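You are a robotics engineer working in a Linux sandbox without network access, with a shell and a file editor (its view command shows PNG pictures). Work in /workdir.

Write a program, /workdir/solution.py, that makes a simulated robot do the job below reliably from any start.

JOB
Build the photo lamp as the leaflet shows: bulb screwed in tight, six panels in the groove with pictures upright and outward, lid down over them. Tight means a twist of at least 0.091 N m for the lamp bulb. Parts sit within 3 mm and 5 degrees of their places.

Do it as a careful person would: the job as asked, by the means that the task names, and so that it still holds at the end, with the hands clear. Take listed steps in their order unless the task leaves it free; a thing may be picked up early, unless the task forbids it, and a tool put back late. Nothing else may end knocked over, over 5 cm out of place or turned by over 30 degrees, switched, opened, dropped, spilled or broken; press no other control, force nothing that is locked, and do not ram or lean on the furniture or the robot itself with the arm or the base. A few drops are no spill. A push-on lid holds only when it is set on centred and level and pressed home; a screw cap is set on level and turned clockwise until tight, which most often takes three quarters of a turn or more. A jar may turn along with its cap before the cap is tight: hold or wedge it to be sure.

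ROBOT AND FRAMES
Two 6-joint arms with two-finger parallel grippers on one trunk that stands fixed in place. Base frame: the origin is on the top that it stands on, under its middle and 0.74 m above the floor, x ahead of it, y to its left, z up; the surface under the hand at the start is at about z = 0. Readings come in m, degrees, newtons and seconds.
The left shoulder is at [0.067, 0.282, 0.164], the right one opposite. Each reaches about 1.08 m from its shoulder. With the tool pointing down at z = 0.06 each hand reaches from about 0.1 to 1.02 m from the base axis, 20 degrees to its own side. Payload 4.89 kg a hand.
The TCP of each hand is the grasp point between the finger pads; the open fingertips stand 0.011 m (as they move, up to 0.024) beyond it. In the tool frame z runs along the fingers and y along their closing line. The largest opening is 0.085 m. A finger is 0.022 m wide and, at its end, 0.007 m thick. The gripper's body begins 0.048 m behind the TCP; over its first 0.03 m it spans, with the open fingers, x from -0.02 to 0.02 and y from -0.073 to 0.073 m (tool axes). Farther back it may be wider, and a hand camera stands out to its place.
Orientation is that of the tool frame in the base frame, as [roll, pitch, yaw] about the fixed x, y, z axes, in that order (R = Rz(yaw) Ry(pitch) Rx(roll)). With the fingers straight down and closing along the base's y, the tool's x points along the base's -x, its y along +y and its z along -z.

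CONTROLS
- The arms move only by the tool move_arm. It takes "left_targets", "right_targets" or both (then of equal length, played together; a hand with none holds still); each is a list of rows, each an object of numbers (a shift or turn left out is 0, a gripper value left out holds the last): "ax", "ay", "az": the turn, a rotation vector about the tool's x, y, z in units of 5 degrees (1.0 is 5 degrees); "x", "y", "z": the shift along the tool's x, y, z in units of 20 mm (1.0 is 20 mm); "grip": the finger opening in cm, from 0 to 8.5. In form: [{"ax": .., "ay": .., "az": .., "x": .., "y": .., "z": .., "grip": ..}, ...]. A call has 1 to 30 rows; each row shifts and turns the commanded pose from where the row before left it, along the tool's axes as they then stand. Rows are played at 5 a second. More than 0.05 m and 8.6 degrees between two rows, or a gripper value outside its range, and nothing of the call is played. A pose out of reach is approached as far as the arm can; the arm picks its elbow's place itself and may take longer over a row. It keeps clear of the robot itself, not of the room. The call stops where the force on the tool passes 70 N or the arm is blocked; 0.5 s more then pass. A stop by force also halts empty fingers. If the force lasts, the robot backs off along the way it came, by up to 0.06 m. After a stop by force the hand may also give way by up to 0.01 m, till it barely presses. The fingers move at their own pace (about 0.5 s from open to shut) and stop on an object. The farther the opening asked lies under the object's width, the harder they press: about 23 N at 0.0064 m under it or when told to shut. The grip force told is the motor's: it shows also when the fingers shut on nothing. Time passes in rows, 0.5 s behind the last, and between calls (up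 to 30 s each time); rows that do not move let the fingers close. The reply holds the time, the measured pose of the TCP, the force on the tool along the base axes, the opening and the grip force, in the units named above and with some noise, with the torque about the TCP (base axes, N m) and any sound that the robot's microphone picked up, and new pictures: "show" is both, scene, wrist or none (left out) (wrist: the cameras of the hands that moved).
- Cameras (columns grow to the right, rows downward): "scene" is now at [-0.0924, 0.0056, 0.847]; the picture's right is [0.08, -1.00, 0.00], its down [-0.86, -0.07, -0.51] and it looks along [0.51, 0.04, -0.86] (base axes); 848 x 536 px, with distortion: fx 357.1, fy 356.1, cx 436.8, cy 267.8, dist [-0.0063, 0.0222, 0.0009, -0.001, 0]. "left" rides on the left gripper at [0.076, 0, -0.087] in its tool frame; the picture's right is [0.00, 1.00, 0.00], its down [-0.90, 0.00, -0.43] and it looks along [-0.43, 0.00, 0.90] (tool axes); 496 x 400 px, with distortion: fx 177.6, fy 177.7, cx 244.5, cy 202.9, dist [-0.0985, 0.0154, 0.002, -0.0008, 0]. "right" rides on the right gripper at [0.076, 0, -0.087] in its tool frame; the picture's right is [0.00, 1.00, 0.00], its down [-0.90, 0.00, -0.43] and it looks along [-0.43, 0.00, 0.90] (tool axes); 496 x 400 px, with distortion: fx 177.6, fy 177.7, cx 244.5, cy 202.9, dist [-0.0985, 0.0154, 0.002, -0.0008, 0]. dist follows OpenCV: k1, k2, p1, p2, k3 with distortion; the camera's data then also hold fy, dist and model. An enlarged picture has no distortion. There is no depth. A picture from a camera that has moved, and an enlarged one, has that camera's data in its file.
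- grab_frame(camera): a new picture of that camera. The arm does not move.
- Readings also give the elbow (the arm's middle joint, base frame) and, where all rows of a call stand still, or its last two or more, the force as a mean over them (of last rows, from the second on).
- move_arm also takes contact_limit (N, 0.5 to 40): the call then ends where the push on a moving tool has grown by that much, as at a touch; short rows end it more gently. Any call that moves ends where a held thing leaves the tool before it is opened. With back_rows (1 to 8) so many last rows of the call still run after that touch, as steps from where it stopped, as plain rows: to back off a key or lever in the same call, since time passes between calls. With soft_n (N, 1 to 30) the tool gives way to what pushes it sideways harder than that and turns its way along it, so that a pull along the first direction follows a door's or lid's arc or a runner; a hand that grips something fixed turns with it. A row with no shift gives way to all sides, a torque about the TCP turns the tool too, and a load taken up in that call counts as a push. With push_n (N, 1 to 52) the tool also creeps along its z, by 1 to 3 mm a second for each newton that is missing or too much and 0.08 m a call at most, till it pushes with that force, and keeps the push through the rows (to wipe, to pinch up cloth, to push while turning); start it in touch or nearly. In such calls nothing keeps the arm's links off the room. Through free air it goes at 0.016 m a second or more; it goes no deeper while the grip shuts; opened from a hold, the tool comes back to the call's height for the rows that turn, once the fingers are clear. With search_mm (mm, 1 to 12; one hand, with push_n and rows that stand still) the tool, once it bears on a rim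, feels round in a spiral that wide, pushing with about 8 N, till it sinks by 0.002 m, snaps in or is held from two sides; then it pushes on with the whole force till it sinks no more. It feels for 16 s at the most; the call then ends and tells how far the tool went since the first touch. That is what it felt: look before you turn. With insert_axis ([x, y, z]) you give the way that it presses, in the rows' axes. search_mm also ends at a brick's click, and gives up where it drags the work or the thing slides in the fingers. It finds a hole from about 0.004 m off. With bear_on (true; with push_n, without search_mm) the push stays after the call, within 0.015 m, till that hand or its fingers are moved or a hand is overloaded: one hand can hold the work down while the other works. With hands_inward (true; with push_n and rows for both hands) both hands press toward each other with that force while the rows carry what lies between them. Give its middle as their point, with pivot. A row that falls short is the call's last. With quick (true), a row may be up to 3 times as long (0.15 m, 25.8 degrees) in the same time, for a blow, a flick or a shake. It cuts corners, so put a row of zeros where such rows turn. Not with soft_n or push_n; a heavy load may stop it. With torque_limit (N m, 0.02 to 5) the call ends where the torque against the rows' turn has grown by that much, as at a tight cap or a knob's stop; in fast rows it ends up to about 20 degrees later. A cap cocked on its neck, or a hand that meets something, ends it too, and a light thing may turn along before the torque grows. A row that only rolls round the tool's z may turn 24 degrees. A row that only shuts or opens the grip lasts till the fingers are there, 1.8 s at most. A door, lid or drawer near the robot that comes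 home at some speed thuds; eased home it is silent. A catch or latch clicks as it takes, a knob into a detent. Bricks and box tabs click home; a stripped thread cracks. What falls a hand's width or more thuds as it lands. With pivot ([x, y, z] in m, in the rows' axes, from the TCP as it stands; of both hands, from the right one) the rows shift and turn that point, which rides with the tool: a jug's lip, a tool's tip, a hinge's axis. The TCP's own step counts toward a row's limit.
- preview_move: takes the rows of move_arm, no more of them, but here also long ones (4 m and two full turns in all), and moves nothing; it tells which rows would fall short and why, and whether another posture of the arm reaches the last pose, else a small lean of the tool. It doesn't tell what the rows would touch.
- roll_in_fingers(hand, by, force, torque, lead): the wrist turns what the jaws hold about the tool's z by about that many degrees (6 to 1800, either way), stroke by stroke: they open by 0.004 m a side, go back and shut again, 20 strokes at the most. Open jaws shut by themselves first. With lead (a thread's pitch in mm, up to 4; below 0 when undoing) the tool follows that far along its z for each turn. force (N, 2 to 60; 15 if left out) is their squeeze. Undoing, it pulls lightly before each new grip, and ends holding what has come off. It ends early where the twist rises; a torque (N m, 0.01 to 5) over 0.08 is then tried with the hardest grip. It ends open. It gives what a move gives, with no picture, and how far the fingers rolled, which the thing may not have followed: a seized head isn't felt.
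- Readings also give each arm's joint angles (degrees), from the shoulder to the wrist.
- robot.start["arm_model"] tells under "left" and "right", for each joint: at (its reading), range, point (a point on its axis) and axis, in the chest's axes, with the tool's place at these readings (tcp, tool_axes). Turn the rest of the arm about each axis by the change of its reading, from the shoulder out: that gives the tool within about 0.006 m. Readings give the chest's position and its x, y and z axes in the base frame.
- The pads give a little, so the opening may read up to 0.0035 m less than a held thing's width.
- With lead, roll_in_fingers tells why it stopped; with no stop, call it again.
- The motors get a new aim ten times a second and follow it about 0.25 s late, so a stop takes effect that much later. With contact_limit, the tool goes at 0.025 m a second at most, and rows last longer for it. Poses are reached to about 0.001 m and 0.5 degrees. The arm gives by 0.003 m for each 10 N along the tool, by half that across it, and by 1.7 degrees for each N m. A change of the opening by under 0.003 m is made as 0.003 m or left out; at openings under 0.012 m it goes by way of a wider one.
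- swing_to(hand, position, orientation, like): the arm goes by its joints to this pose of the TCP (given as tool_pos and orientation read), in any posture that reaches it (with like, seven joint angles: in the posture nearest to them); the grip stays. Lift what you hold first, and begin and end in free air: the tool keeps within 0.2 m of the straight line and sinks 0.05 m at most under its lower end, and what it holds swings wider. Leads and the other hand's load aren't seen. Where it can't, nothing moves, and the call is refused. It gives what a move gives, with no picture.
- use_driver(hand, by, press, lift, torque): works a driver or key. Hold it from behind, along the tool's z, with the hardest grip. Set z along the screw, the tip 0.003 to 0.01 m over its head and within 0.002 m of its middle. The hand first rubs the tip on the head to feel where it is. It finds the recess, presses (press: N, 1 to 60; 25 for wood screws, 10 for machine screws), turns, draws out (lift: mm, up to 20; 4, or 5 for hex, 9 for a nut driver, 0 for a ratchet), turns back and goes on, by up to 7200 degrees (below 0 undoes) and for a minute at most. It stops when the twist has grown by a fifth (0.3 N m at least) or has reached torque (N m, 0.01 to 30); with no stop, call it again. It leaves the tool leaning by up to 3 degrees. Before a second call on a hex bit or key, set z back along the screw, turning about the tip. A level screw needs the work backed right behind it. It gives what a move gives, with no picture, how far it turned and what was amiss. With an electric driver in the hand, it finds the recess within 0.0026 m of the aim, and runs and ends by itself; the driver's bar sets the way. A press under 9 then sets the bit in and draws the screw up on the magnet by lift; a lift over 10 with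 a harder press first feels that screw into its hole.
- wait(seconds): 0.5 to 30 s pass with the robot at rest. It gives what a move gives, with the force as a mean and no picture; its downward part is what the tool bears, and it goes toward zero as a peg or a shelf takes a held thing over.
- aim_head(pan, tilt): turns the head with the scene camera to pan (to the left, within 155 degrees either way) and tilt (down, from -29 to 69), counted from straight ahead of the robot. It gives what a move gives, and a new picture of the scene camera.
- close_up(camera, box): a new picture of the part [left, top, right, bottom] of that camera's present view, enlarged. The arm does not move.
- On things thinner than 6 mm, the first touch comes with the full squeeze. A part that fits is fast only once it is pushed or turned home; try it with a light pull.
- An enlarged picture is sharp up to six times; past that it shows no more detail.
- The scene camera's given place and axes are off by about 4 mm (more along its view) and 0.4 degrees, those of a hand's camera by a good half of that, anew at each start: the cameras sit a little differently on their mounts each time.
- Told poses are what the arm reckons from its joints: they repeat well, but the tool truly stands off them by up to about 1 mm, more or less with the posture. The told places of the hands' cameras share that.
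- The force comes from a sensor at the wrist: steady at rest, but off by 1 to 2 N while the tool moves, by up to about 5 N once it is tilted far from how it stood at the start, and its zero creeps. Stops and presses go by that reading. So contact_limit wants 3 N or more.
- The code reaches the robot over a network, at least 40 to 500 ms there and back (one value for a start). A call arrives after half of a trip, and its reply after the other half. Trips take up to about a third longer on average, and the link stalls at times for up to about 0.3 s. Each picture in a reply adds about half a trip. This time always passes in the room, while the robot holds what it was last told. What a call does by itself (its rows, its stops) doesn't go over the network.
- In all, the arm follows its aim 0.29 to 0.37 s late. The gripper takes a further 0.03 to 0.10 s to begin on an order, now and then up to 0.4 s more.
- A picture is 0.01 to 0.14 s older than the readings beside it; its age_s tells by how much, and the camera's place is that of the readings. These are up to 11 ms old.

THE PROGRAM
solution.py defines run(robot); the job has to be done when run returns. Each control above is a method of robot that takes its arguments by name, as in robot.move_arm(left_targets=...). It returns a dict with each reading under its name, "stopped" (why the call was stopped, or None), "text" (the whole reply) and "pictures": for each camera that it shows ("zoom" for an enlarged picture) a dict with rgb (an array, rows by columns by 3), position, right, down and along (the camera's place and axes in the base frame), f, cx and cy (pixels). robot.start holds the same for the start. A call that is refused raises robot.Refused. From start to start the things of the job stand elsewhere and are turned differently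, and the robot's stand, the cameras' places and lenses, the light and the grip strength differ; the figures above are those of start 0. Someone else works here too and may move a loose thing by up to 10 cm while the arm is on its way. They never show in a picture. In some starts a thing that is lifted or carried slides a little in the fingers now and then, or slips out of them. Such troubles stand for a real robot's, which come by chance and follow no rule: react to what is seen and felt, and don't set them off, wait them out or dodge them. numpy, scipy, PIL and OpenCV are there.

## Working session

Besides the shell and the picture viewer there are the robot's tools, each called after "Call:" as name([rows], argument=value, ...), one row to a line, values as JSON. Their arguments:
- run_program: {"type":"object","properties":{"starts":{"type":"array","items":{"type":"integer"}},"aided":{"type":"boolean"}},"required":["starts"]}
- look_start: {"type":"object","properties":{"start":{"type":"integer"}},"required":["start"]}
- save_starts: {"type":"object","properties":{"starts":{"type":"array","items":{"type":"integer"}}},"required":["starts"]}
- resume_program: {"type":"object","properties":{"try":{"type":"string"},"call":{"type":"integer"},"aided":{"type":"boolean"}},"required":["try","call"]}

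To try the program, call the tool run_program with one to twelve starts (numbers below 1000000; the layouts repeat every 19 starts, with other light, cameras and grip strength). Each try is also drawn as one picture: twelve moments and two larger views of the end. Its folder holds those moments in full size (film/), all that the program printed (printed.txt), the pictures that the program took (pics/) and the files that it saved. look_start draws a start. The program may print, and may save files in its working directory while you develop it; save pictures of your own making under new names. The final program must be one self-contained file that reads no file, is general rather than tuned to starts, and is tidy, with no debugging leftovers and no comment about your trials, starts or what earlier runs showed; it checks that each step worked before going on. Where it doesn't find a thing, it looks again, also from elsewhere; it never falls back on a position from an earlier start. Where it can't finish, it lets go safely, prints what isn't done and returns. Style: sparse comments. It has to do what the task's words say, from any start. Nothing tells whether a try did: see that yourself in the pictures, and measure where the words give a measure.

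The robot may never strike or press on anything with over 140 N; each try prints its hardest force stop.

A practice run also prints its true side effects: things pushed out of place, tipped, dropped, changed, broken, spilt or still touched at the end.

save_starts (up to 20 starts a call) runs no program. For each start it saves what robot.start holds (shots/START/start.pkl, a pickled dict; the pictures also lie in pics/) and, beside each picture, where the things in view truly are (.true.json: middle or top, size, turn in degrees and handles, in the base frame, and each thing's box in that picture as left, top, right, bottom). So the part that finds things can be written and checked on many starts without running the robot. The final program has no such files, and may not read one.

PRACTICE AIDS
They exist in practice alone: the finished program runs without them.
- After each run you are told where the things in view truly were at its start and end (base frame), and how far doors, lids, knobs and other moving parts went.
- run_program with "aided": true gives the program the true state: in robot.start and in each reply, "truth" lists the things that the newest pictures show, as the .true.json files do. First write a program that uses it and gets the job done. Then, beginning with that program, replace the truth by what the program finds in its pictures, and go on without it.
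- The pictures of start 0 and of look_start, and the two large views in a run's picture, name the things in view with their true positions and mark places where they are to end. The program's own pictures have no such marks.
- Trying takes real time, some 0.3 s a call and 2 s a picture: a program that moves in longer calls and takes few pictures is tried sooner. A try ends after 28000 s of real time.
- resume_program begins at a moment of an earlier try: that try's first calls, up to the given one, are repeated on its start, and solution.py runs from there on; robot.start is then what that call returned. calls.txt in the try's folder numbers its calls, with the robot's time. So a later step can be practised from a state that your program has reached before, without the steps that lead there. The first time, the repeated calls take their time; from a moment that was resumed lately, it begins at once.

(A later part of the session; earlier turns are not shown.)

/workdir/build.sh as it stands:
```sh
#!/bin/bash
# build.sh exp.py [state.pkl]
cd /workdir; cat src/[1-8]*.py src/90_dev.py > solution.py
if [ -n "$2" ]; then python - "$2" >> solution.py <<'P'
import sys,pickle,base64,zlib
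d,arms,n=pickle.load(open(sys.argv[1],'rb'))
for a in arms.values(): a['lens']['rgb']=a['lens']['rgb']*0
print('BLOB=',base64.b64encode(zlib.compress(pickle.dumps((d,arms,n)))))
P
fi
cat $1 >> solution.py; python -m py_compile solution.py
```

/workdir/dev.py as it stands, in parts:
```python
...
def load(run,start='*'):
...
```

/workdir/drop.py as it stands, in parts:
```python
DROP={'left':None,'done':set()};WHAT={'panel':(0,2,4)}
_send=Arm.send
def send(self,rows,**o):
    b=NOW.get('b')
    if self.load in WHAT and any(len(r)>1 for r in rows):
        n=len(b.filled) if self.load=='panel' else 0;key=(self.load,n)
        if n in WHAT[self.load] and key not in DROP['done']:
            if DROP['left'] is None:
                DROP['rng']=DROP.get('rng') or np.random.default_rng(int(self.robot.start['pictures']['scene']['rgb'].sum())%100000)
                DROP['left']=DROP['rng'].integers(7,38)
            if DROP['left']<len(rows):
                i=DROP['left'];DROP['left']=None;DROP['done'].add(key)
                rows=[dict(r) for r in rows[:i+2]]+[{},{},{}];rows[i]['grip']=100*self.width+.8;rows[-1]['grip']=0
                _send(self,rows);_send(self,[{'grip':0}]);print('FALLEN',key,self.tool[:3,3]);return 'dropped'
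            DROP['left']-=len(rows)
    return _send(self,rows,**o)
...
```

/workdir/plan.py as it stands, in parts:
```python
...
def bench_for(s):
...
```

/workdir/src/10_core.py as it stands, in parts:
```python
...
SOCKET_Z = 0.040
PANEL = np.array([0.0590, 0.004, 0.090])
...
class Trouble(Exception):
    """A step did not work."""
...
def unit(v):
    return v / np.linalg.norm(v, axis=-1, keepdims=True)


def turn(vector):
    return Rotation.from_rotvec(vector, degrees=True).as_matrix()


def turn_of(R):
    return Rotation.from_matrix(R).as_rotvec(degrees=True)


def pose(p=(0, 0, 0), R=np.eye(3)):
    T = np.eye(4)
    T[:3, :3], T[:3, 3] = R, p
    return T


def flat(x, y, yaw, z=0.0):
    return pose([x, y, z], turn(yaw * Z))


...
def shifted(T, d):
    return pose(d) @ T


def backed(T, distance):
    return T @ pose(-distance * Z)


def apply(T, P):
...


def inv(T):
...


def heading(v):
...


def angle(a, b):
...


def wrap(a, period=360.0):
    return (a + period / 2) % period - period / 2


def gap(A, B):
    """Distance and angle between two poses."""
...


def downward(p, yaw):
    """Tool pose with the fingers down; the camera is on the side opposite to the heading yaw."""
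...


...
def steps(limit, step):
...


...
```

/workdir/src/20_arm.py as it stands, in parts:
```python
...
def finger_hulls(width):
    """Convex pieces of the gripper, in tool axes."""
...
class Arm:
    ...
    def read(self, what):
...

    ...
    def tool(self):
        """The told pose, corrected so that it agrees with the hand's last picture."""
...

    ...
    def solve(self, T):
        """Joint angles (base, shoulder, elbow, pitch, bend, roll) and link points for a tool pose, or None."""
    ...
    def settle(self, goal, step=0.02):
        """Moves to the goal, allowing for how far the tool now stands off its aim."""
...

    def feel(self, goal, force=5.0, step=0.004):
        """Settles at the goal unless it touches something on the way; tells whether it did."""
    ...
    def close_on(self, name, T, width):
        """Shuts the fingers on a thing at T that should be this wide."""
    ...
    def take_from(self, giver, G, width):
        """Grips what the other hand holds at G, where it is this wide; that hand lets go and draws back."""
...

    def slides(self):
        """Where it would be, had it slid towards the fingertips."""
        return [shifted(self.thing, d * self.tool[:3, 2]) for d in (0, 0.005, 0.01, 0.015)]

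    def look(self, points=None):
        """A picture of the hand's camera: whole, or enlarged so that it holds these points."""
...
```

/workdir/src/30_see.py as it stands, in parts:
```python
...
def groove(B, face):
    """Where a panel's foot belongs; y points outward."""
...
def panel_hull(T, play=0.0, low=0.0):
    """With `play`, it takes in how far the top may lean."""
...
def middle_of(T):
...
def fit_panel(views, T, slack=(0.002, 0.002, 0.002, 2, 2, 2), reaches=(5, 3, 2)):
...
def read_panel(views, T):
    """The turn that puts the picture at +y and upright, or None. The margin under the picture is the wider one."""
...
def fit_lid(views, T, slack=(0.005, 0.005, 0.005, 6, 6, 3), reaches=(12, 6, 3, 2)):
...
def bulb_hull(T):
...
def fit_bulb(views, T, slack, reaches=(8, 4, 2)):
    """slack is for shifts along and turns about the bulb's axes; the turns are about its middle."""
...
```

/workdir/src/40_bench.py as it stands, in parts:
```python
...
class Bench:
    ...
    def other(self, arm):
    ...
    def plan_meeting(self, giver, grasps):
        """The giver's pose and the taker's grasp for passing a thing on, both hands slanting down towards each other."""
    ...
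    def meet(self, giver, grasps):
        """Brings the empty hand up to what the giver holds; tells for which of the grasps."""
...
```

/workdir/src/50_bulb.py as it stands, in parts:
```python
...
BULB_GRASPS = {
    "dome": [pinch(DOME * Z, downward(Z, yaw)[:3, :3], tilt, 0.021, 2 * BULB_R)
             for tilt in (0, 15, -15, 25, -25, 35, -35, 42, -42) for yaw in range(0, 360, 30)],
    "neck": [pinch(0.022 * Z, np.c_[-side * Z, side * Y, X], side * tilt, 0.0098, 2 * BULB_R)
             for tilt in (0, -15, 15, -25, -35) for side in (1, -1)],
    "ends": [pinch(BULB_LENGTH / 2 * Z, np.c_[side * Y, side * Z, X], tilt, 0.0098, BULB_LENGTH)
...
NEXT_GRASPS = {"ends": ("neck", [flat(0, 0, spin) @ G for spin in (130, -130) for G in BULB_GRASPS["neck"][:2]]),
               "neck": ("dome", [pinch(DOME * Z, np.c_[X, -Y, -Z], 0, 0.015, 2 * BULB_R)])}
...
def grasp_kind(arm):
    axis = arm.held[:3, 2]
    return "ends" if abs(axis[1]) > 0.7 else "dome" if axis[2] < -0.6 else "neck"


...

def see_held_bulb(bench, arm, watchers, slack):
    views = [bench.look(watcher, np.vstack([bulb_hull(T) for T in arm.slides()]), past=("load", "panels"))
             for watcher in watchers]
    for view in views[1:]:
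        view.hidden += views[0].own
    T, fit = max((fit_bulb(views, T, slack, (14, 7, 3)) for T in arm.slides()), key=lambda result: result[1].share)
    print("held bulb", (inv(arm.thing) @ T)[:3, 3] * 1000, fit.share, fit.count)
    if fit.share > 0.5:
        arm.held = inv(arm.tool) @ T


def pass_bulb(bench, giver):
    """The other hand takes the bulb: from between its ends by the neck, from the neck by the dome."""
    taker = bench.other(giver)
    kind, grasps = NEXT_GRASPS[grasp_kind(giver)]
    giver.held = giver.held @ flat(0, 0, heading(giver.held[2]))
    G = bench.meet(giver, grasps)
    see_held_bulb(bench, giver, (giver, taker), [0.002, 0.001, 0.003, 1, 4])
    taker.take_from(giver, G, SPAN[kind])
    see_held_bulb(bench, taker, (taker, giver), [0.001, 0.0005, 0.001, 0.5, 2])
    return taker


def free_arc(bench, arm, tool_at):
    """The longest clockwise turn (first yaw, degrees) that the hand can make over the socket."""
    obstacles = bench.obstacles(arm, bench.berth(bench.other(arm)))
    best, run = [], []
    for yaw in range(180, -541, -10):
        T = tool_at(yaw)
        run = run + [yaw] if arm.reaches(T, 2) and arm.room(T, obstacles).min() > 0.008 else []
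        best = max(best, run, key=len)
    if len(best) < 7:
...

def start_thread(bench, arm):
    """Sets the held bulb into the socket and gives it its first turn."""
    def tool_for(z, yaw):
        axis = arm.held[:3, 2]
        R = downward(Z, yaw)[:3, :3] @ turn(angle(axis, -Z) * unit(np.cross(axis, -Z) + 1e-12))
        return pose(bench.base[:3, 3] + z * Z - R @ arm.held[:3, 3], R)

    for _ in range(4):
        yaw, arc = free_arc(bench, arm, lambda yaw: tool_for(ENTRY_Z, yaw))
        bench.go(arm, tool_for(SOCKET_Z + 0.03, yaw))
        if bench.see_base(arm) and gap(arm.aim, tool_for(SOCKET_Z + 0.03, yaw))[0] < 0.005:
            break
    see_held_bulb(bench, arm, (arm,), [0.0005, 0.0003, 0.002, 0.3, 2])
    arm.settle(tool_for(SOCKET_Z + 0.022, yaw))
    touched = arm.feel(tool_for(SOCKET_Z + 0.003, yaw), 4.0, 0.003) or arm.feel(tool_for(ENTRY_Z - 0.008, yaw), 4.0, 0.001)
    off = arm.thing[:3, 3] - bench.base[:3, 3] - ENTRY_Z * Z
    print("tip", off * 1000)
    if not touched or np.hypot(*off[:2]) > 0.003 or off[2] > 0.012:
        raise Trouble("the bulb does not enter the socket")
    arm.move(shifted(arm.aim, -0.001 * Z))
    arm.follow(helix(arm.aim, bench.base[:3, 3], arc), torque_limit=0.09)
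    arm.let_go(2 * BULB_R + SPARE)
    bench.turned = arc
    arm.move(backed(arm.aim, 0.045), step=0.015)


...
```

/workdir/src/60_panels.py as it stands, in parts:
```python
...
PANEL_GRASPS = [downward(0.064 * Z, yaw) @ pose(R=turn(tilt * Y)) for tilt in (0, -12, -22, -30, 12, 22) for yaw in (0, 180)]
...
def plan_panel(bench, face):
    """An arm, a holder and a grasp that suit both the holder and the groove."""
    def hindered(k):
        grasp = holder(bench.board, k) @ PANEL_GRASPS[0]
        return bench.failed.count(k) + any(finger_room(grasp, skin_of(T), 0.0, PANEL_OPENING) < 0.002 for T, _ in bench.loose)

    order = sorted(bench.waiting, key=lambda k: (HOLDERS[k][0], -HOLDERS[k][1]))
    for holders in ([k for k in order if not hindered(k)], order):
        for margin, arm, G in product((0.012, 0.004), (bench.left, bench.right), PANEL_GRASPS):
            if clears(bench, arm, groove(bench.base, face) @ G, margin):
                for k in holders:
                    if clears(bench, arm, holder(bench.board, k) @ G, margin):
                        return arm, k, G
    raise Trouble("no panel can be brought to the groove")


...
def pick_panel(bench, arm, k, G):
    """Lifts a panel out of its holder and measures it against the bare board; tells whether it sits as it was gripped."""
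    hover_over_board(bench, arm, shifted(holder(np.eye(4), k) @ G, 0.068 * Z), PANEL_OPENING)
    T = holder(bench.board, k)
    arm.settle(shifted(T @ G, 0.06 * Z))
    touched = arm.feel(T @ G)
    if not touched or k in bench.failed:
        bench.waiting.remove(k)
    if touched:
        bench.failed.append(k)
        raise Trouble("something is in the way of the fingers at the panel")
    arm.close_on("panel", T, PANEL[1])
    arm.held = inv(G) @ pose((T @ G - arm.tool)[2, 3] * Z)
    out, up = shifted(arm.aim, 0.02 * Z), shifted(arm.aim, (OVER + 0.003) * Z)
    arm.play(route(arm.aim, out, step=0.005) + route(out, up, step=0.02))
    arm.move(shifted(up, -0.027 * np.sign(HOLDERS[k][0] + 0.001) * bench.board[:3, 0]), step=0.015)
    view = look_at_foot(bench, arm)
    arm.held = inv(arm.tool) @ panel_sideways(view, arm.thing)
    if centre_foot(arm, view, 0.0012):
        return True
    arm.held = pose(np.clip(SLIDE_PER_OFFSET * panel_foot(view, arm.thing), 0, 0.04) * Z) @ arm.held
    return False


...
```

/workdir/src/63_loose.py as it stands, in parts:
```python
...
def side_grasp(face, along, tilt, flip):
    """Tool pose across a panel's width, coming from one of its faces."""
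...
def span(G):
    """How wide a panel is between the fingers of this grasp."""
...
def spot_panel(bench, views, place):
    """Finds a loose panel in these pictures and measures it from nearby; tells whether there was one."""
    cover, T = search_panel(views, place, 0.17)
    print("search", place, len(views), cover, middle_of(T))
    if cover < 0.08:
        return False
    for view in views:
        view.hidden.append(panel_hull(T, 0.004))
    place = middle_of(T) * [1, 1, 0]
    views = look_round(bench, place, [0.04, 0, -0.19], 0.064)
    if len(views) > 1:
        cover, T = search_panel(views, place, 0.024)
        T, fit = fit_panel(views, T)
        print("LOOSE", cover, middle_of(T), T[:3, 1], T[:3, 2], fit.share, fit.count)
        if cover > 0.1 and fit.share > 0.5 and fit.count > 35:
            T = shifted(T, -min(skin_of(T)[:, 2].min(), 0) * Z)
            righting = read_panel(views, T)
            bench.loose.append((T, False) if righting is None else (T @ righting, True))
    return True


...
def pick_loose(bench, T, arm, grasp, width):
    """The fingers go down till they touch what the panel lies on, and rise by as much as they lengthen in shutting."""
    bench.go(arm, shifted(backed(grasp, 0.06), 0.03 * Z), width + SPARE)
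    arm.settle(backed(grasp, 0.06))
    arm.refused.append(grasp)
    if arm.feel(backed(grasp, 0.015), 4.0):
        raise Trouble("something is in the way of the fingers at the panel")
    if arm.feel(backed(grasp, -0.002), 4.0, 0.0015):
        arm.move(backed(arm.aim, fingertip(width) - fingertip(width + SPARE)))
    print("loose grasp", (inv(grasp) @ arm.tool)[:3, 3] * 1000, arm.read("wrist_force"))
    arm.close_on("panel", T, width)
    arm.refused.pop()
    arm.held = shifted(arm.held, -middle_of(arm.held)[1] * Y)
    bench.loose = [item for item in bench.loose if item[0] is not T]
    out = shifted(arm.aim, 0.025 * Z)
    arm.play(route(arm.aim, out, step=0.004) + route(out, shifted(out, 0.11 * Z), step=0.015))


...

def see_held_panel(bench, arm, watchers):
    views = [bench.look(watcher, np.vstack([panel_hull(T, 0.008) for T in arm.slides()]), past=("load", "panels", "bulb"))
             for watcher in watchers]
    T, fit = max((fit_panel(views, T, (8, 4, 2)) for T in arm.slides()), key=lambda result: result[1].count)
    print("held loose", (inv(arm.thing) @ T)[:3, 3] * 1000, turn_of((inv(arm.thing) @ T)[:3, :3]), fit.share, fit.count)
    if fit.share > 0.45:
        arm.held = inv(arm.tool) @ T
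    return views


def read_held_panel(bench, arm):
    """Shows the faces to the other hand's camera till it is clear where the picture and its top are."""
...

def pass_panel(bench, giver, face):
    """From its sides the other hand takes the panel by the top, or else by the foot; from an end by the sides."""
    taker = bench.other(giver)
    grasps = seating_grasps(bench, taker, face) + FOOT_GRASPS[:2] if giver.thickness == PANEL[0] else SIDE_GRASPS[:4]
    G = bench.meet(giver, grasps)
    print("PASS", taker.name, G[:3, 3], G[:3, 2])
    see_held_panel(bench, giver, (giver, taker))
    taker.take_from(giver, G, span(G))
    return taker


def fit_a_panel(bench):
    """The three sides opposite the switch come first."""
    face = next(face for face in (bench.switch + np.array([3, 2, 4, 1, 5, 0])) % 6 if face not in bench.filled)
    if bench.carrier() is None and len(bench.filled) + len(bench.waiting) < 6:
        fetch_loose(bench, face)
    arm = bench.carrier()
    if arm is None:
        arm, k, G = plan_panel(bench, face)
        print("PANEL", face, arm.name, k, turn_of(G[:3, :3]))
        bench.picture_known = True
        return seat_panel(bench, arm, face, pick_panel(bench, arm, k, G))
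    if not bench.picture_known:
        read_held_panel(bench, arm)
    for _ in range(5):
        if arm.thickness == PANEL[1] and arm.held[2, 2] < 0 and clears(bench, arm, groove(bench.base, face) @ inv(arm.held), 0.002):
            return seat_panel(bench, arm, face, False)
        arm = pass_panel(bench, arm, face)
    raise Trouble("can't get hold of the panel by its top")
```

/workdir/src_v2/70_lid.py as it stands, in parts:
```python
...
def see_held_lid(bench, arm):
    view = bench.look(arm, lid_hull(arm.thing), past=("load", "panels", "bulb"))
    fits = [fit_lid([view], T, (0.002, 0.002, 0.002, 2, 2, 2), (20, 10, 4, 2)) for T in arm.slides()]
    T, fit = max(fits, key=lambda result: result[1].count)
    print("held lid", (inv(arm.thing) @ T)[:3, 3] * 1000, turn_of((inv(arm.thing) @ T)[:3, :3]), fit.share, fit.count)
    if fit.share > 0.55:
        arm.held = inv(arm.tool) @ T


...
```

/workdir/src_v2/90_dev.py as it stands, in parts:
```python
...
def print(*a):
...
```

View /workdir/m1.png

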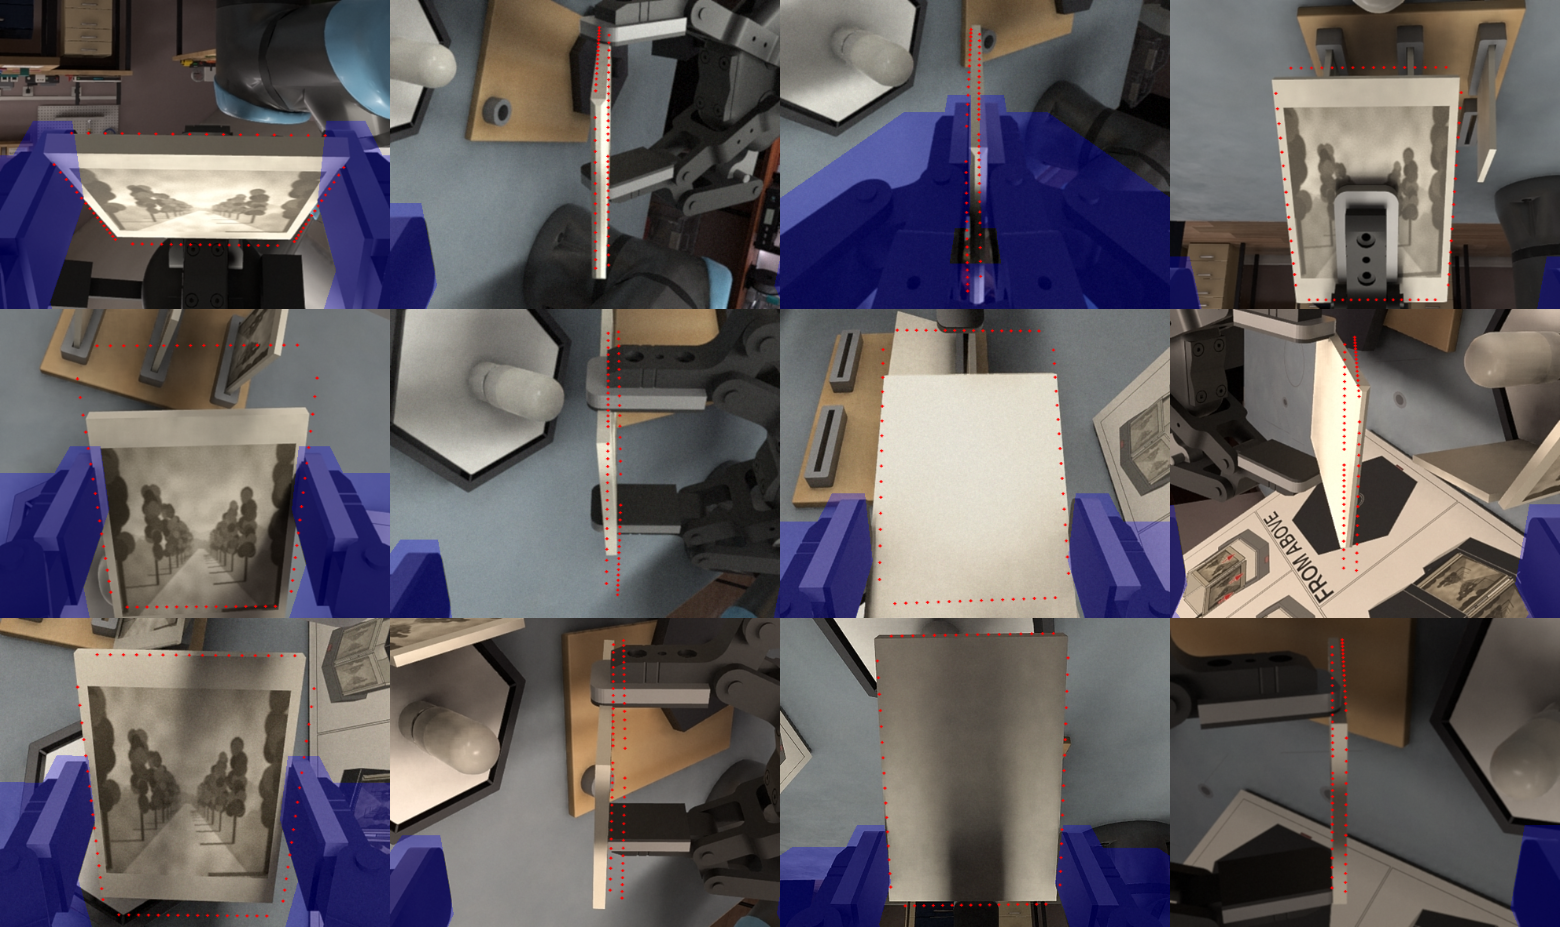

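```bash
cd /workdir; python - <<'E'
def sub(p,*pairs):
    s=open(p).read()
    for a,b in pairs:
        assert s.count(a)==1,(p,a,s.count(a))
        s=s.replace(a,b)
    open(p,'w').write(s)
sub('src/10_core.py',('''def wrap(a, period''','''def align(a, b):
    """The shortest turn from direction a to b."""
    return turn(angle(a, b) * unit(np.cross(a, b) + 1e-12))


def wrap(a, period'''))
sub('src/20_arm.py',('''    def slides(self):
        """Where it would be, had it slid towards the fingertips."""
        return [shifted(self.thing, d * self.tool[:3, 2]) for d in (0, 0.005, 0.01, 0.015)]
''','''    def slides(self, most=0.015):
        """Where it would be, had it slid towards the fingertips."""
        return [shifted(self.thing, d * self.tool[:3, 2]) for d in np.arange(0, most + 0.001, 0.005)]

    def accept(self, results):
        """Takes over the best fit (pose, fit) of the held thing; one far from the present pose has to be clearly better."""
        T, fit = max(results, key=lambda result: result[1].share - 15 * min(gap(result[0], self.thing)[0], 0.008))
        print("held", self.load, (inv(self.thing) @ T)[:3, 3] * 1000, turn_of((inv(self.thing) @ T)[:3, :3]), fit.share, fit.count)
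        if fit.share > 0.52:
            self.held = inv(self.tool) @ T
        return fit.share > 0.52
'''))
sub('src/50_bulb.py',('''    T, fit = max((fit_bulb(views, T, slack, (14, 7, 3)) for T in arm.slides()), key=lambda result: result[1].share)
    print("held bulb", (inv(arm.thing) @ T)[:3, 3] * 1000, fit.share, fit.count)
    if fit.share > 0.5:
        arm.held = inv(arm.tool) @ T
''','''    arm.accept(fit_bulb(views, T, slack, (14, 7, 3)) for T in arm.slides())
'''),('''        axis = arm.held[:3, 2]
        R = downward(Z, yaw)[:3, :3] @ turn(angle(axis, -Z) * unit(np.cross(axis, -Z) + 1e-12))
''','''        R = downward(Z, yaw)[:3, :3] @ align(arm.held[:3, 2], -Z)
'''),('ENTRY_Z - 0.008, yaw','ENTRY_Z - 0.018, yaw'))
sub('src/70_lid.py',('''    fits = [fit_lid([view], T, (0.002, 0.002, 0.002, 2, 2, 2), (20, 10, 4, 2)) for T in arm.slides()]
    T, fit = max(fits, key=lambda result: result[1].count)
    print("held lid", (inv(arm.thing) @ T)[:3, 3] * 1000, turn_of((inv(arm.thing) @ T)[:3, :3]), fit.share, fit.count)
    if fit.share > 0.55:
        arm.held = inv(arm.tool) @ T
''','''    arm.accept(fit_lid([view], T, (0.002, 0.002, 0.002, 2, 2, 2), (20, 10, 4, 2)) for T in arm.slides())
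'''))
sub('src/60_panels.py',('''    """An arm, a holder and a grasp that suit both the holder and the groove."""''','''    """An arm, a holder and a grasp that suit both the holder and the groove. A hindered panel is gripped higher up."""'''),
('''    for holders in ([k for k in order if not hindered(k)], order):
        for margin, arm, G in product((0.012, 0.004), (bench.left, bench.right), PANEL_GRASPS):
''','''    for holders, rise in (([k for k in order if not hindered(k)], 0.0), (order, 0.022)):
        for margin, arm, G in product((0.012, 0.004), (bench.left, bench.right), shifted(PANEL_GRASPS, rise * Z)):
'''),('''    touched = arm.feel(T @ G)
    if not touched or k in bench.failed:
        bench.waiting.remove(k)
    if touched:
        bench.failed.append(k)
        raise Trouble("something is in the way of the fingers at the panel")
    arm.close_on("panel", T, PANEL[1])
''','''    bench.failed.append(k)
    try:
        if arm.feel(T @ G):
            raise Trouble("something is in the way of the fingers at the panel")
        arm.close_on("panel", T, PANEL[1])
    finally:
        if arm.load or bench.failed.count(k) > 1:
            bench.waiting.remove(k)
'''))
s=open('src/63_loose.py').read()
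a=s.index('def see_held_panel');b=s.index('def pass_panel')
s=s[:a]+'''def centre_in_fingers(arm):
    """Closing fingers centre a panel, and turn it flat if they close on its faces."""
    if arm.thickness == PANEL[1]:
        arm.held = pose(R=align(arm.held[:3, 1], np.sign(arm.held[1, 1]) * Y)) @ arm.held
    arm.held = shifted(arm.held, -middle_of(arm.held)[1] * Y)


def see_held_panel(bench, arm, watchers):
    """Measures the panel in the ways that the fingers leave it free; gives the pictures if it showed clearly."""
    by_faces = arm.thickness == PANEL[1]
    guesses = [shifted(T, d * arm.tool[:3, 0]) for T in arm.slides(0.03 if by_faces else 0.005) for d in steps(0.007, 0.007)]
    slack = (0.003, 0.0001, 0.003, 0.2, 4, 0.2) if by_faces else (0.0002, 0.003, 0.003, 4, 0.5, 3)
    views = [bench.look(watcher, np.vstack([panel_hull(T, 0.004) for T in guesses]), past=("load", "panels", "bulb"))
             for watcher in watchers]
    for view in views:
        view.hidden = [apply(arm.tool, hull) for hull in finger_hulls(arm.width)] if by_faces else []
    return views if arm.accept(fit_panel(views, T, slack, (12, 6, 3, 2)) for T in guesses) else []


def show_held_panel(bench, arm):
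    """Shows the faces to the other hand's camera till it is clear how the panel is held, and where the picture's top is."""
    shows = [backed(side_grasp(face, 0.045, tilt, flip), 0.03) for tilt in (40, 15) for flip in (1, -1) for face in (1, -1)]
    for G in sorted(shows, key=lambda G: (arm.held @ G)[2, 2] > 0.1):
        with suppress(Blocked):
            bench.meet(arm, [G])
            views = see_held_panel(bench, arm, [bench.other(arm)])
            righting = read_panel(views, arm.thing)
            if righting is not None:
                arm.held, bench.picture_known = arm.held @ righting, True
            if views and bench.picture_known:
                return
    if not bench.picture_known:
        raise Trouble("can't make out the panel's picture")


'''+s[b:]
open('src/63_loose.py','w').write(s)
sub('src/63_loose.py',('''    arm.held = shifted(arm.held, -middle_of(arm.held)[1] * Y)
    bench.loose =''','''    centre_in_fingers(arm)
    bench.loose ='''),('''    taker.take_from(giver, G, span(G))
''','''    taker.take_from(giver, G, span(G))
    centre_in_fingers(taker)
'''),('''    if not bench.picture_known:
        read_held_panel(bench, arm)
''','''    show_held_panel(bench, arm)
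'''),('fit.share > 0.5 and fit.count > 35','fit.share > 0.55 and fit.count > 35'))
E
grep -h "held lid" runs/027*/out.txt | sed 's/  */ /g; s/\([0-9]\.[0-9][0-9]\)[0-9]*/\1/g' | head -24
```

```text
held lid [-0.55 0.75 -0.59] [ 0.42 0.16 -0.06] 0.9 63
held lid [ 0.12 -0.01 0.07] [-0.03 -0.14 -0.05] 0.92 65
held lid [ 0.27 0.34 -0.74] [-0.02 0.00 -0.08] 0.91 72
held lid [-0.05 0.01 0.09] [-0.01 0.05 0.01] 0.87 70
held lid [ 0.22 0.42 -0.81] [ 0.06 -0.21 -0.02] 0.86 70
held lid [-0.03 -0.10 0.05] [ 0.05 0.04 -0.08] 0.71 58
held lid [ 0.10 -0.45 -0.84] [ 0.24 -0.14 -0.06] 0.74 64
held lid [ 0.56 -0.52 -0.33] [ 0.35 1.12 -6.68] 0.87 74
held lid [ 0.00 0.06 -0.59] [ 0.04 -0.40 0.03] 0.75 62
held lid [-0.02 0.10 -0.02] [-0.23 0.36 -0.08] 0.75 61
held lid [ 0.02 0.09 -0.67] [ 0.10 -0.08 -0.09] 0.91 73
held lid [-0.02 -0.01 0.06] [0.00 0.04 0.02] 0.87 70
held lid [ 0.54 0.51 -0.83] [-0.05 -0.22 -0.01] 0.85 70
held lid [0.03 0.09 0.06] [-0.26 0.10 -0.09] 0.69 57
held lid [-0.19 0.11 -1.07] [ 0.17 -0.03 0.18] 0.88 71
held lid [ 0.00 0.11 -0.05] [-0.16 0.03 -0.13] 0.82 67
held lid [ 0.31 0.49 -0.82] [-0.07 -0.03 -0.01 ] 0.87 71
held lid [-0.03 0.11 -0.00] [-0.13 0.07 -0.08] 0.68 56
held lid [-0.04 -0.19 -1.59] [ 0.14 0.01 -3.06] 0.86 71
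held lid [-0.12 -0.02 0.05 ] [0.10 0.03 0.06] 0.68 56
held lid [ 0.31 0.26 -0.52] [ 0.17 -0.75 0.05] 0.9 63
held lid [-0.11 -0.21 -0.21] [-0.26 0.33 0.00] 0.87 62
held lid [-0.14 -0.40 -0.25 ] [ 0.27 -0.22 0.33 ] 0.87 61
held lid [-0.04 -0.01 0.02] [-0.01 0.13 0.04 ] 0.88 62
```

```bash
cd /workdir; cat > t16.py <<'E'
from dev import *
import re
for d in sorted(glob.glob('runs/027_*')+glob.glob('runs/028_*')+glob.glob('runs/024_*')):
    run,st=d[5:8],d.split('start')[1]
    txt=open(d+'/out.txt').read().split('\n');last=None
    for l in txt:
        if l.startswith('  look'): last=int(l.split()[1])
        if l.startswith('held bulb'): k=last;est=[float(x) for x in re.findall(r'-?\d+\.\d*',l)]
        if l.startswith('tip'): tip=[float(x) for x in re.findall(r'-?\d+\.\d*',l)];break
    v=load(run,st)[k];T0=v.tool@v.held
    res=[fit_bulb([v],shifted(T0,s*v.tool[:3,2]),[1e-5,1e-5,.002,.01,.01],(14,7,3)) for s in (0,.005,.01,.015)]
    print(run,st,'true slide %.1f'%(tip[2]-est[2]),[(round((inv(T0)@T)[2,3]*-1000,1),round(f.share,2)) for T,f in res])
E
python t16.py
```

```text
024 0 true slide -0.6 [(-0.5, 0.26), (5.5, 0.17), (9.7, 0.24), (13.5, 0.16)]
024 10 true slide 0.7 [(-0.1, 0.59), (4.4, 0.17), (11.2, 0.15), (15.1, 0.19)]
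024 11 true slide -1.3 [(0.1, 0.86), (5.2, 0.49), (12.4, 0.35), (15.2, 0.26)]
024 2 true slide 0.5 [(0.8, 0.28), (4.6, 0.12), (8.8, 0.16), (14.7, 0.15)]
024 4 true slide 0.7 [(0.1, 0.63), (3.0, 0.33), (10.0, 0.4), (15.1, 0.29)]
024 6 true slide -1.6 [(0.1, 0.65), (3.3, 0.41), (11.5, 0.4), (12.7, 0.36)]
024 8 true slide 0.9 [(0.3, 0.51), (5.3, 0.26), (10.2, 0.21), (14.8, 0.23)]
024 9 true slide 1.7 [(0.2, 0.54), (0.0, 0.38), (9.5, 0.1), (17.1, 0.11)]
027 14 true slide 3.2 [(0.1, 0.47), (5.7, 0.29), (9.0, 0.24), (15.8, 0.15)]
027 15 true slide 1.0 [(0.0, 0.45), (2.7, 0.29), (9.2, 0.24), (16.0, 0.25)]
027 19 true slide -0.8 [(-1.5, 0.29), (5.6, 0.16), (9.3, 0.12), (13.6, 0.11)]
027 20 true slide 0.9 [(0.6, 0.59), (2.7, 0.51), (8.4, 0.1), (13.5, 0.21)]
027 22 true slide -0.4 [(-0.3, 0.4), (3.4, 0.26), (9.4, 0.31), (15.1, 0.17)]
027 24 true slide -1.1 [(0.3, 0.69), (0.6, 0.53), (9.6, 0.24), (14.7, 0.26)]
027 26 true slide 1.2 [(0.3, 0.66), (3.9, 0.27), (9.7, 0.28), (15.6, 0.24)]
027 31 true slide -1.6 [(0.1, 0.68), (3.4, 0.37), (10.5, 0.24), (15.7, 0.16)]
027 32 true slide 1.5 [(0.3, 0.56), (3.9, 0.33), (10.5, 0.25), (15.9, 0.31)]
027 35 true slide 0.8 [(0.3, 0.62), (4.0, 0.46), (11.9, 0.29), (14.3, 0.3)]
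027 36 true slide 1.2 [(0.2, 0.61), (5.3, 0.33), (10.3, 0.31), (14.9, 0.28)]
027 37 true slide 6.4 [(-3.1, 0.48), (7.4, 0.5), (7.5, 0.5), (16.9, 0.34)]
028 12 true slide 1.1 [(-0.0, 0.44), (3.8, 0.27), (10.7, 0.23), (15.4, 0.19)]
028 13 true slide 1.1 [(1.1, 0.22), (4.5, 0.2), (10.5, 0.23), (14.4, 0.18)]
028 3 true slide 0.4 [(0.2, 0.57), (4.3, 0.27), (9.0, 0.27), (14.2, 0.31)]
028 5 true slide 0.9 [(0.5, 0.57), (2.6, 0.32), (10.0, 0.33), (15.0, 0.24)]
```

```bash
cd /workdir; cat > ed.py <<'E'
def sub(p,*pairs):
    s=open(p).read()
    for a,b in pairs:
        assert s.count(a)==1,(p,a,s.count(a))
        s=s.replace(a,b)
    open(p,'w').write(s)
def between(p,a,b,new):
    s=open(p).read();i=s.index(a);j=s.index(b,i) if b else len(s)
    open(p,'w').write(s[:i]+new+s[j:])
E
python - <<'E'
from ed import *
sub('src/50_bulb.py',('''    see_held_bulb(bench, taker, (taker, giver), [0.001, 0.0005, 0.001, 0.5, 2])
    return taker
''','''    return taker


def show_held_bulb(bench, arm):
    """Has the other hand look along the closing line, about which the bulb may have tipped."""
    arm.held = arm.held @ flat(0, 0, heading(arm.held[1]))
    arm.held[1, 3] = 0.0
    with suppress(Blocked):
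        bench.meet(arm, [flat(0, 0, spin) @ backed(G, 0.02) for spin in (0, 180) for G in BULB_GRASPS["neck"][:2]])
        see_held_bulb(bench, arm, [0.0003, 0.002, 0.003, 3, 0.3])
'''),('''def see_held_bulb(bench, arm, watchers, slack):
    views = [bench.look(watcher, np.vstack([bulb_hull(T) for T in arm.slides()]), past=("load", "panels"))
             for watcher in watchers]
    for view in views[1:]:
        view.hidden += views[0].own
''','''def see_held_bulb(bench, arm, slack):
    views = [bench.look(watcher, np.vstack([bulb_hull(T) for T in arm.slides()]), past=("load", "panels"))
             for watcher in (arm, bench.other(arm))]
    views[1].hidden += views[0].own
'''),('see_held_bulb(bench, giver, (giver, taker), [','see_held_bulb(bench, giver, ['),
('''    see_held_bulb(bench, arm, (arm,), [0.0005, 0.0003, 0.002, 0.3, 2])
    arm.settle(tool_for(SOCKET_Z + 0.022, yaw))
''','''    arm.settle(tool_for(SOCKET_Z + 0.025, yaw))
'''),('off[2] > 0.012','off[2] > 0.02'),('ENTRY_Z - 0.018, yaw','ENTRY_Z - 0.012, yaw'),
('''        start_thread(bench, arm)
''','''        show_held_bulb(bench, arm)
        start_thread(bench, arm)
'''))
sub('drop.py',("DROP={'left':None,'done':set()};WHAT={'panel':(0,2,4)}","DROP={'left':None,'done':set()};WHAT={}"),
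("""    if self.load in WHAT and""","""    if not WHAT:
        DROP['rng']=r=np.random.default_rng(int(self.robot.start['pictures']['scene']['rgb'].sum())%100000)
        WHAT.update(PLAN_DROPS(r));print('FALLEN plan',WHAT)
    if self.load in WHAT and"""),
("""                DROP['rng']=DROP.get('rng') or np.random.default_rng(int(self.robot.start['pictures']['scene']['rgb'].sum())%100000)
""",""),
("_send=Arm.send","def PLAN_DROPS(r): return [{'panel':(int(r.integers(0,3)),int(r.integers(3,6)))},{'bulb':(0,),'panel':(int(r.integers(0,6)),)},{'lid':(0,),'panel':(int(r.integers(0,6)),)}][r.integers(3)]\n_send=Arm.send"))
E
cat > t17.py <<'E'
from dev import *
for kind in (0,1):
  for side in ('left','right'):
    pass
E
cat plan.py | head -40; sed -n 1,30p t13.py
```

```text
from dev import *
import re,time
print=lambda *a,**k:None
import builtins
L={};cur=None
for l in open('truth.txt'):
    if l.startswith('=='): cur=int(l.split()[1]);L[cur]={};continue
    m=re.match(r'\s*([a-z ]+?) \[([^]]*)\] \[[^]]*\] (\S+) (\S+)',l)
    if m: L[cur].setdefault(m.group(1),(np.array(eval(m.group(2))),float(m.group(3)),float(m.group(4))))
def bench_for(s):
    class R: start=pickle.load(open(f'shots/{s}/start.pkl','rb'))
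    b=Bench(R);t=L[s]
    f=lambda n,dy=0,z=0:flat(*t[n][0][:2],t[n][1]+dy,z)
    b.base=f('photo lamp base');b.lid=f('photo lamp lid',0,.009)
    T=f('photo lamp leaflet',90);b.leaflet=T@pose(-.09*X)
    if 'panel board' in t: b.board=f('panel board',90)
    else: b.board=f('photo panel',90)@pose([.055,-.05,0])
    if 'lamp bulb' in t:
        c,yaw,tilt=t['lamp bulb'];b.bulb=pose(c-.033*Z) if tilt<45 else lying_bulb(c,yaw+90)
    b.left.aim,b.right.aim=b.berth(b.left),b.berth(b.right)
    if s==1: b.bulb=pose([.178,-.329,.01])
    if s==2: b.bulb=lying_bulb(np.array([.171,-.336,.022]),133)
    return b
if __name__=='__main__':
  for s in range(19):
    b=bench_for(s);out=[s];t0=time.time()
    for flip in (0,1):
      if flip:
          if stands_upright(b.bulb): break
          b.bulb=b.bulb@pose(.066*Z,turn(180*X))
      try:
        arm,kind,G=plan_bulb(b);T=squared(b.bulb)@G;out+=[arm.name[0],kind,int(round(angle(-Z,T[:3,2])))]
        arm.held=inv(G)
        while kind!='dome':
            arm.held=arm.held@flat(0,0,heading(arm.held[2]));kind,gs=NEXT_GRASPS[kind];M,G=plan_meeting(b,arm,gs);arm=b.other(arm);arm.held=inv(G);out.append(str(M[:3,3]))
        def tool_for(z,yaw):
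            axis = arm.held[:3, 2]
            R = downward(Z, yaw)[:3, :3] @ turn(angle(axis, -Z) * unit(np.cross(axis, -Z) + 1e-12))
            return pose(b.base[:3, 3] + z * Z - R @ arm.held[:3, 3], R)
        out+=[free_arc(b,arm,lambda y:tool_for(ENTRY_Z,y))[1],free_arc(b,arm,lambda y:downward(b.base[:3,3]+.08*Z,y))[1],'|']
from t12 import *
res=pickle.load(open('fallen2.pkl','rb'))
class Stop(Exception): pass
def go(*a): raise Stop
for s,n,k,face,place,new,A,B in cases():
    b=bench_of(26,s,B[0].state);T=res[s,n];T=shifted(T,-min(skin_of(T)[:,2].min(),0)*Z);b.loose=[(T,False)];b.tight=True;b.turned=1000;b.go=go
    fc=next(f for f in (b.switch+np.array([3,2,4,1,5,0]))%6 if f not in b.filled)
    out=[]
    for empty in (0,1):
        if empty: b.waiting=[]
        seaters=[a for a in (b.left,b.right) if seating_grasps(b,a,fc)]
        p=plan_loose(b,T,surroundings(b,T),seaters)
        out.append(p and (p[0].name,p[2],round(angle(p[1][:3,2],-Z))))
        if p: break
    if not p:
        t=time.time()
        try: out.append(drag_loose(b,T,seaters))
        except Stop: out.append(round(time.time()-t,1))
    elif p[2]>.01:
        a=p[0];a.load='panel';a.held=inv(p[1])@T;a.thickness=p[2];b.loose=[]
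        for flip in (np.eye(4),pose(.09*Z,turn(180*Y))):
            a.held=a.held@flip
            try: out.append(b.plan_meeting(a,seating_grasps(b,b.other(a),fc)+FOOT_GRASPS[:2])[1][2,3].round(3))
            except Blocked: out.append('NO')
    print(s,n,out)
```

```bash
cd /workdir; cat > t17.py <<'E'
from plan import *
for s in range(19):
  out=[s]
  for side in ('left','right'):
    b=bench_for(s);b.bulb=None;arm=getattr(b,side);arm.load='bulb'
    arm.held=inv(NEXT_GRASPS['neck'][1][0]);arm.held=arm.held@flat(0,0,heading(arm.held[1]))
    gs=[flat(0, 0, spin) @ backed(G, 0.02) for spin in (0, 180) for G in BULB_GRASPS["neck"][:2]]
    try:
        T,G=b.plan_meeting(arm,gs);out+=[[i for i,g in enumerate(gs) if g is G],T[:3,3],round(b.other(arm).solve(T@arm.held@G)[0][5]),round(arm.solve(T)[0][5])]
    except Blocked: out.append('NO')
  builtins.print(*out)
E
python t17.py | head -8; python t17.py | grep -c NO; ./build.sh drop.py
```

```text
0 [0] [ 0.3  -0.05  0.18] -86 40 [0] [ 0.3  -0.05  0.18] -89 -130
1 [0] [ 0.3  -0.05  0.18] -85 40 [0] [ 0.3  -0.05  0.18] -89 -130
2 [0] [ 0.3  -0.05  0.18] -85 40 [0] [ 0.3  -0.05  0.18] -89 -130
3 [0] [ 0.3  -0.05  0.18] -86 40 [0] [ 0.3  -0.05  0.18] -89 -130
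4 [0] [ 0.3  -0.05  0.18] -86 40 [0] [ 0.3  -0.05  0.18] -89 -130
5 [0] [ 0.3  -0.05  0.18] -86 40 [0] [ 0.3  -0.05  0.18] -89 -130
6 [0] [ 0.3  -0.05  0.18] -85 40 [0] [ 0.3  -0.05  0.18] -89 -130
7 [0] [ 0.3  -0.05  0.18] -86 40 [0] [ 0.3  -0.05  0.18] -89 -130
0
```

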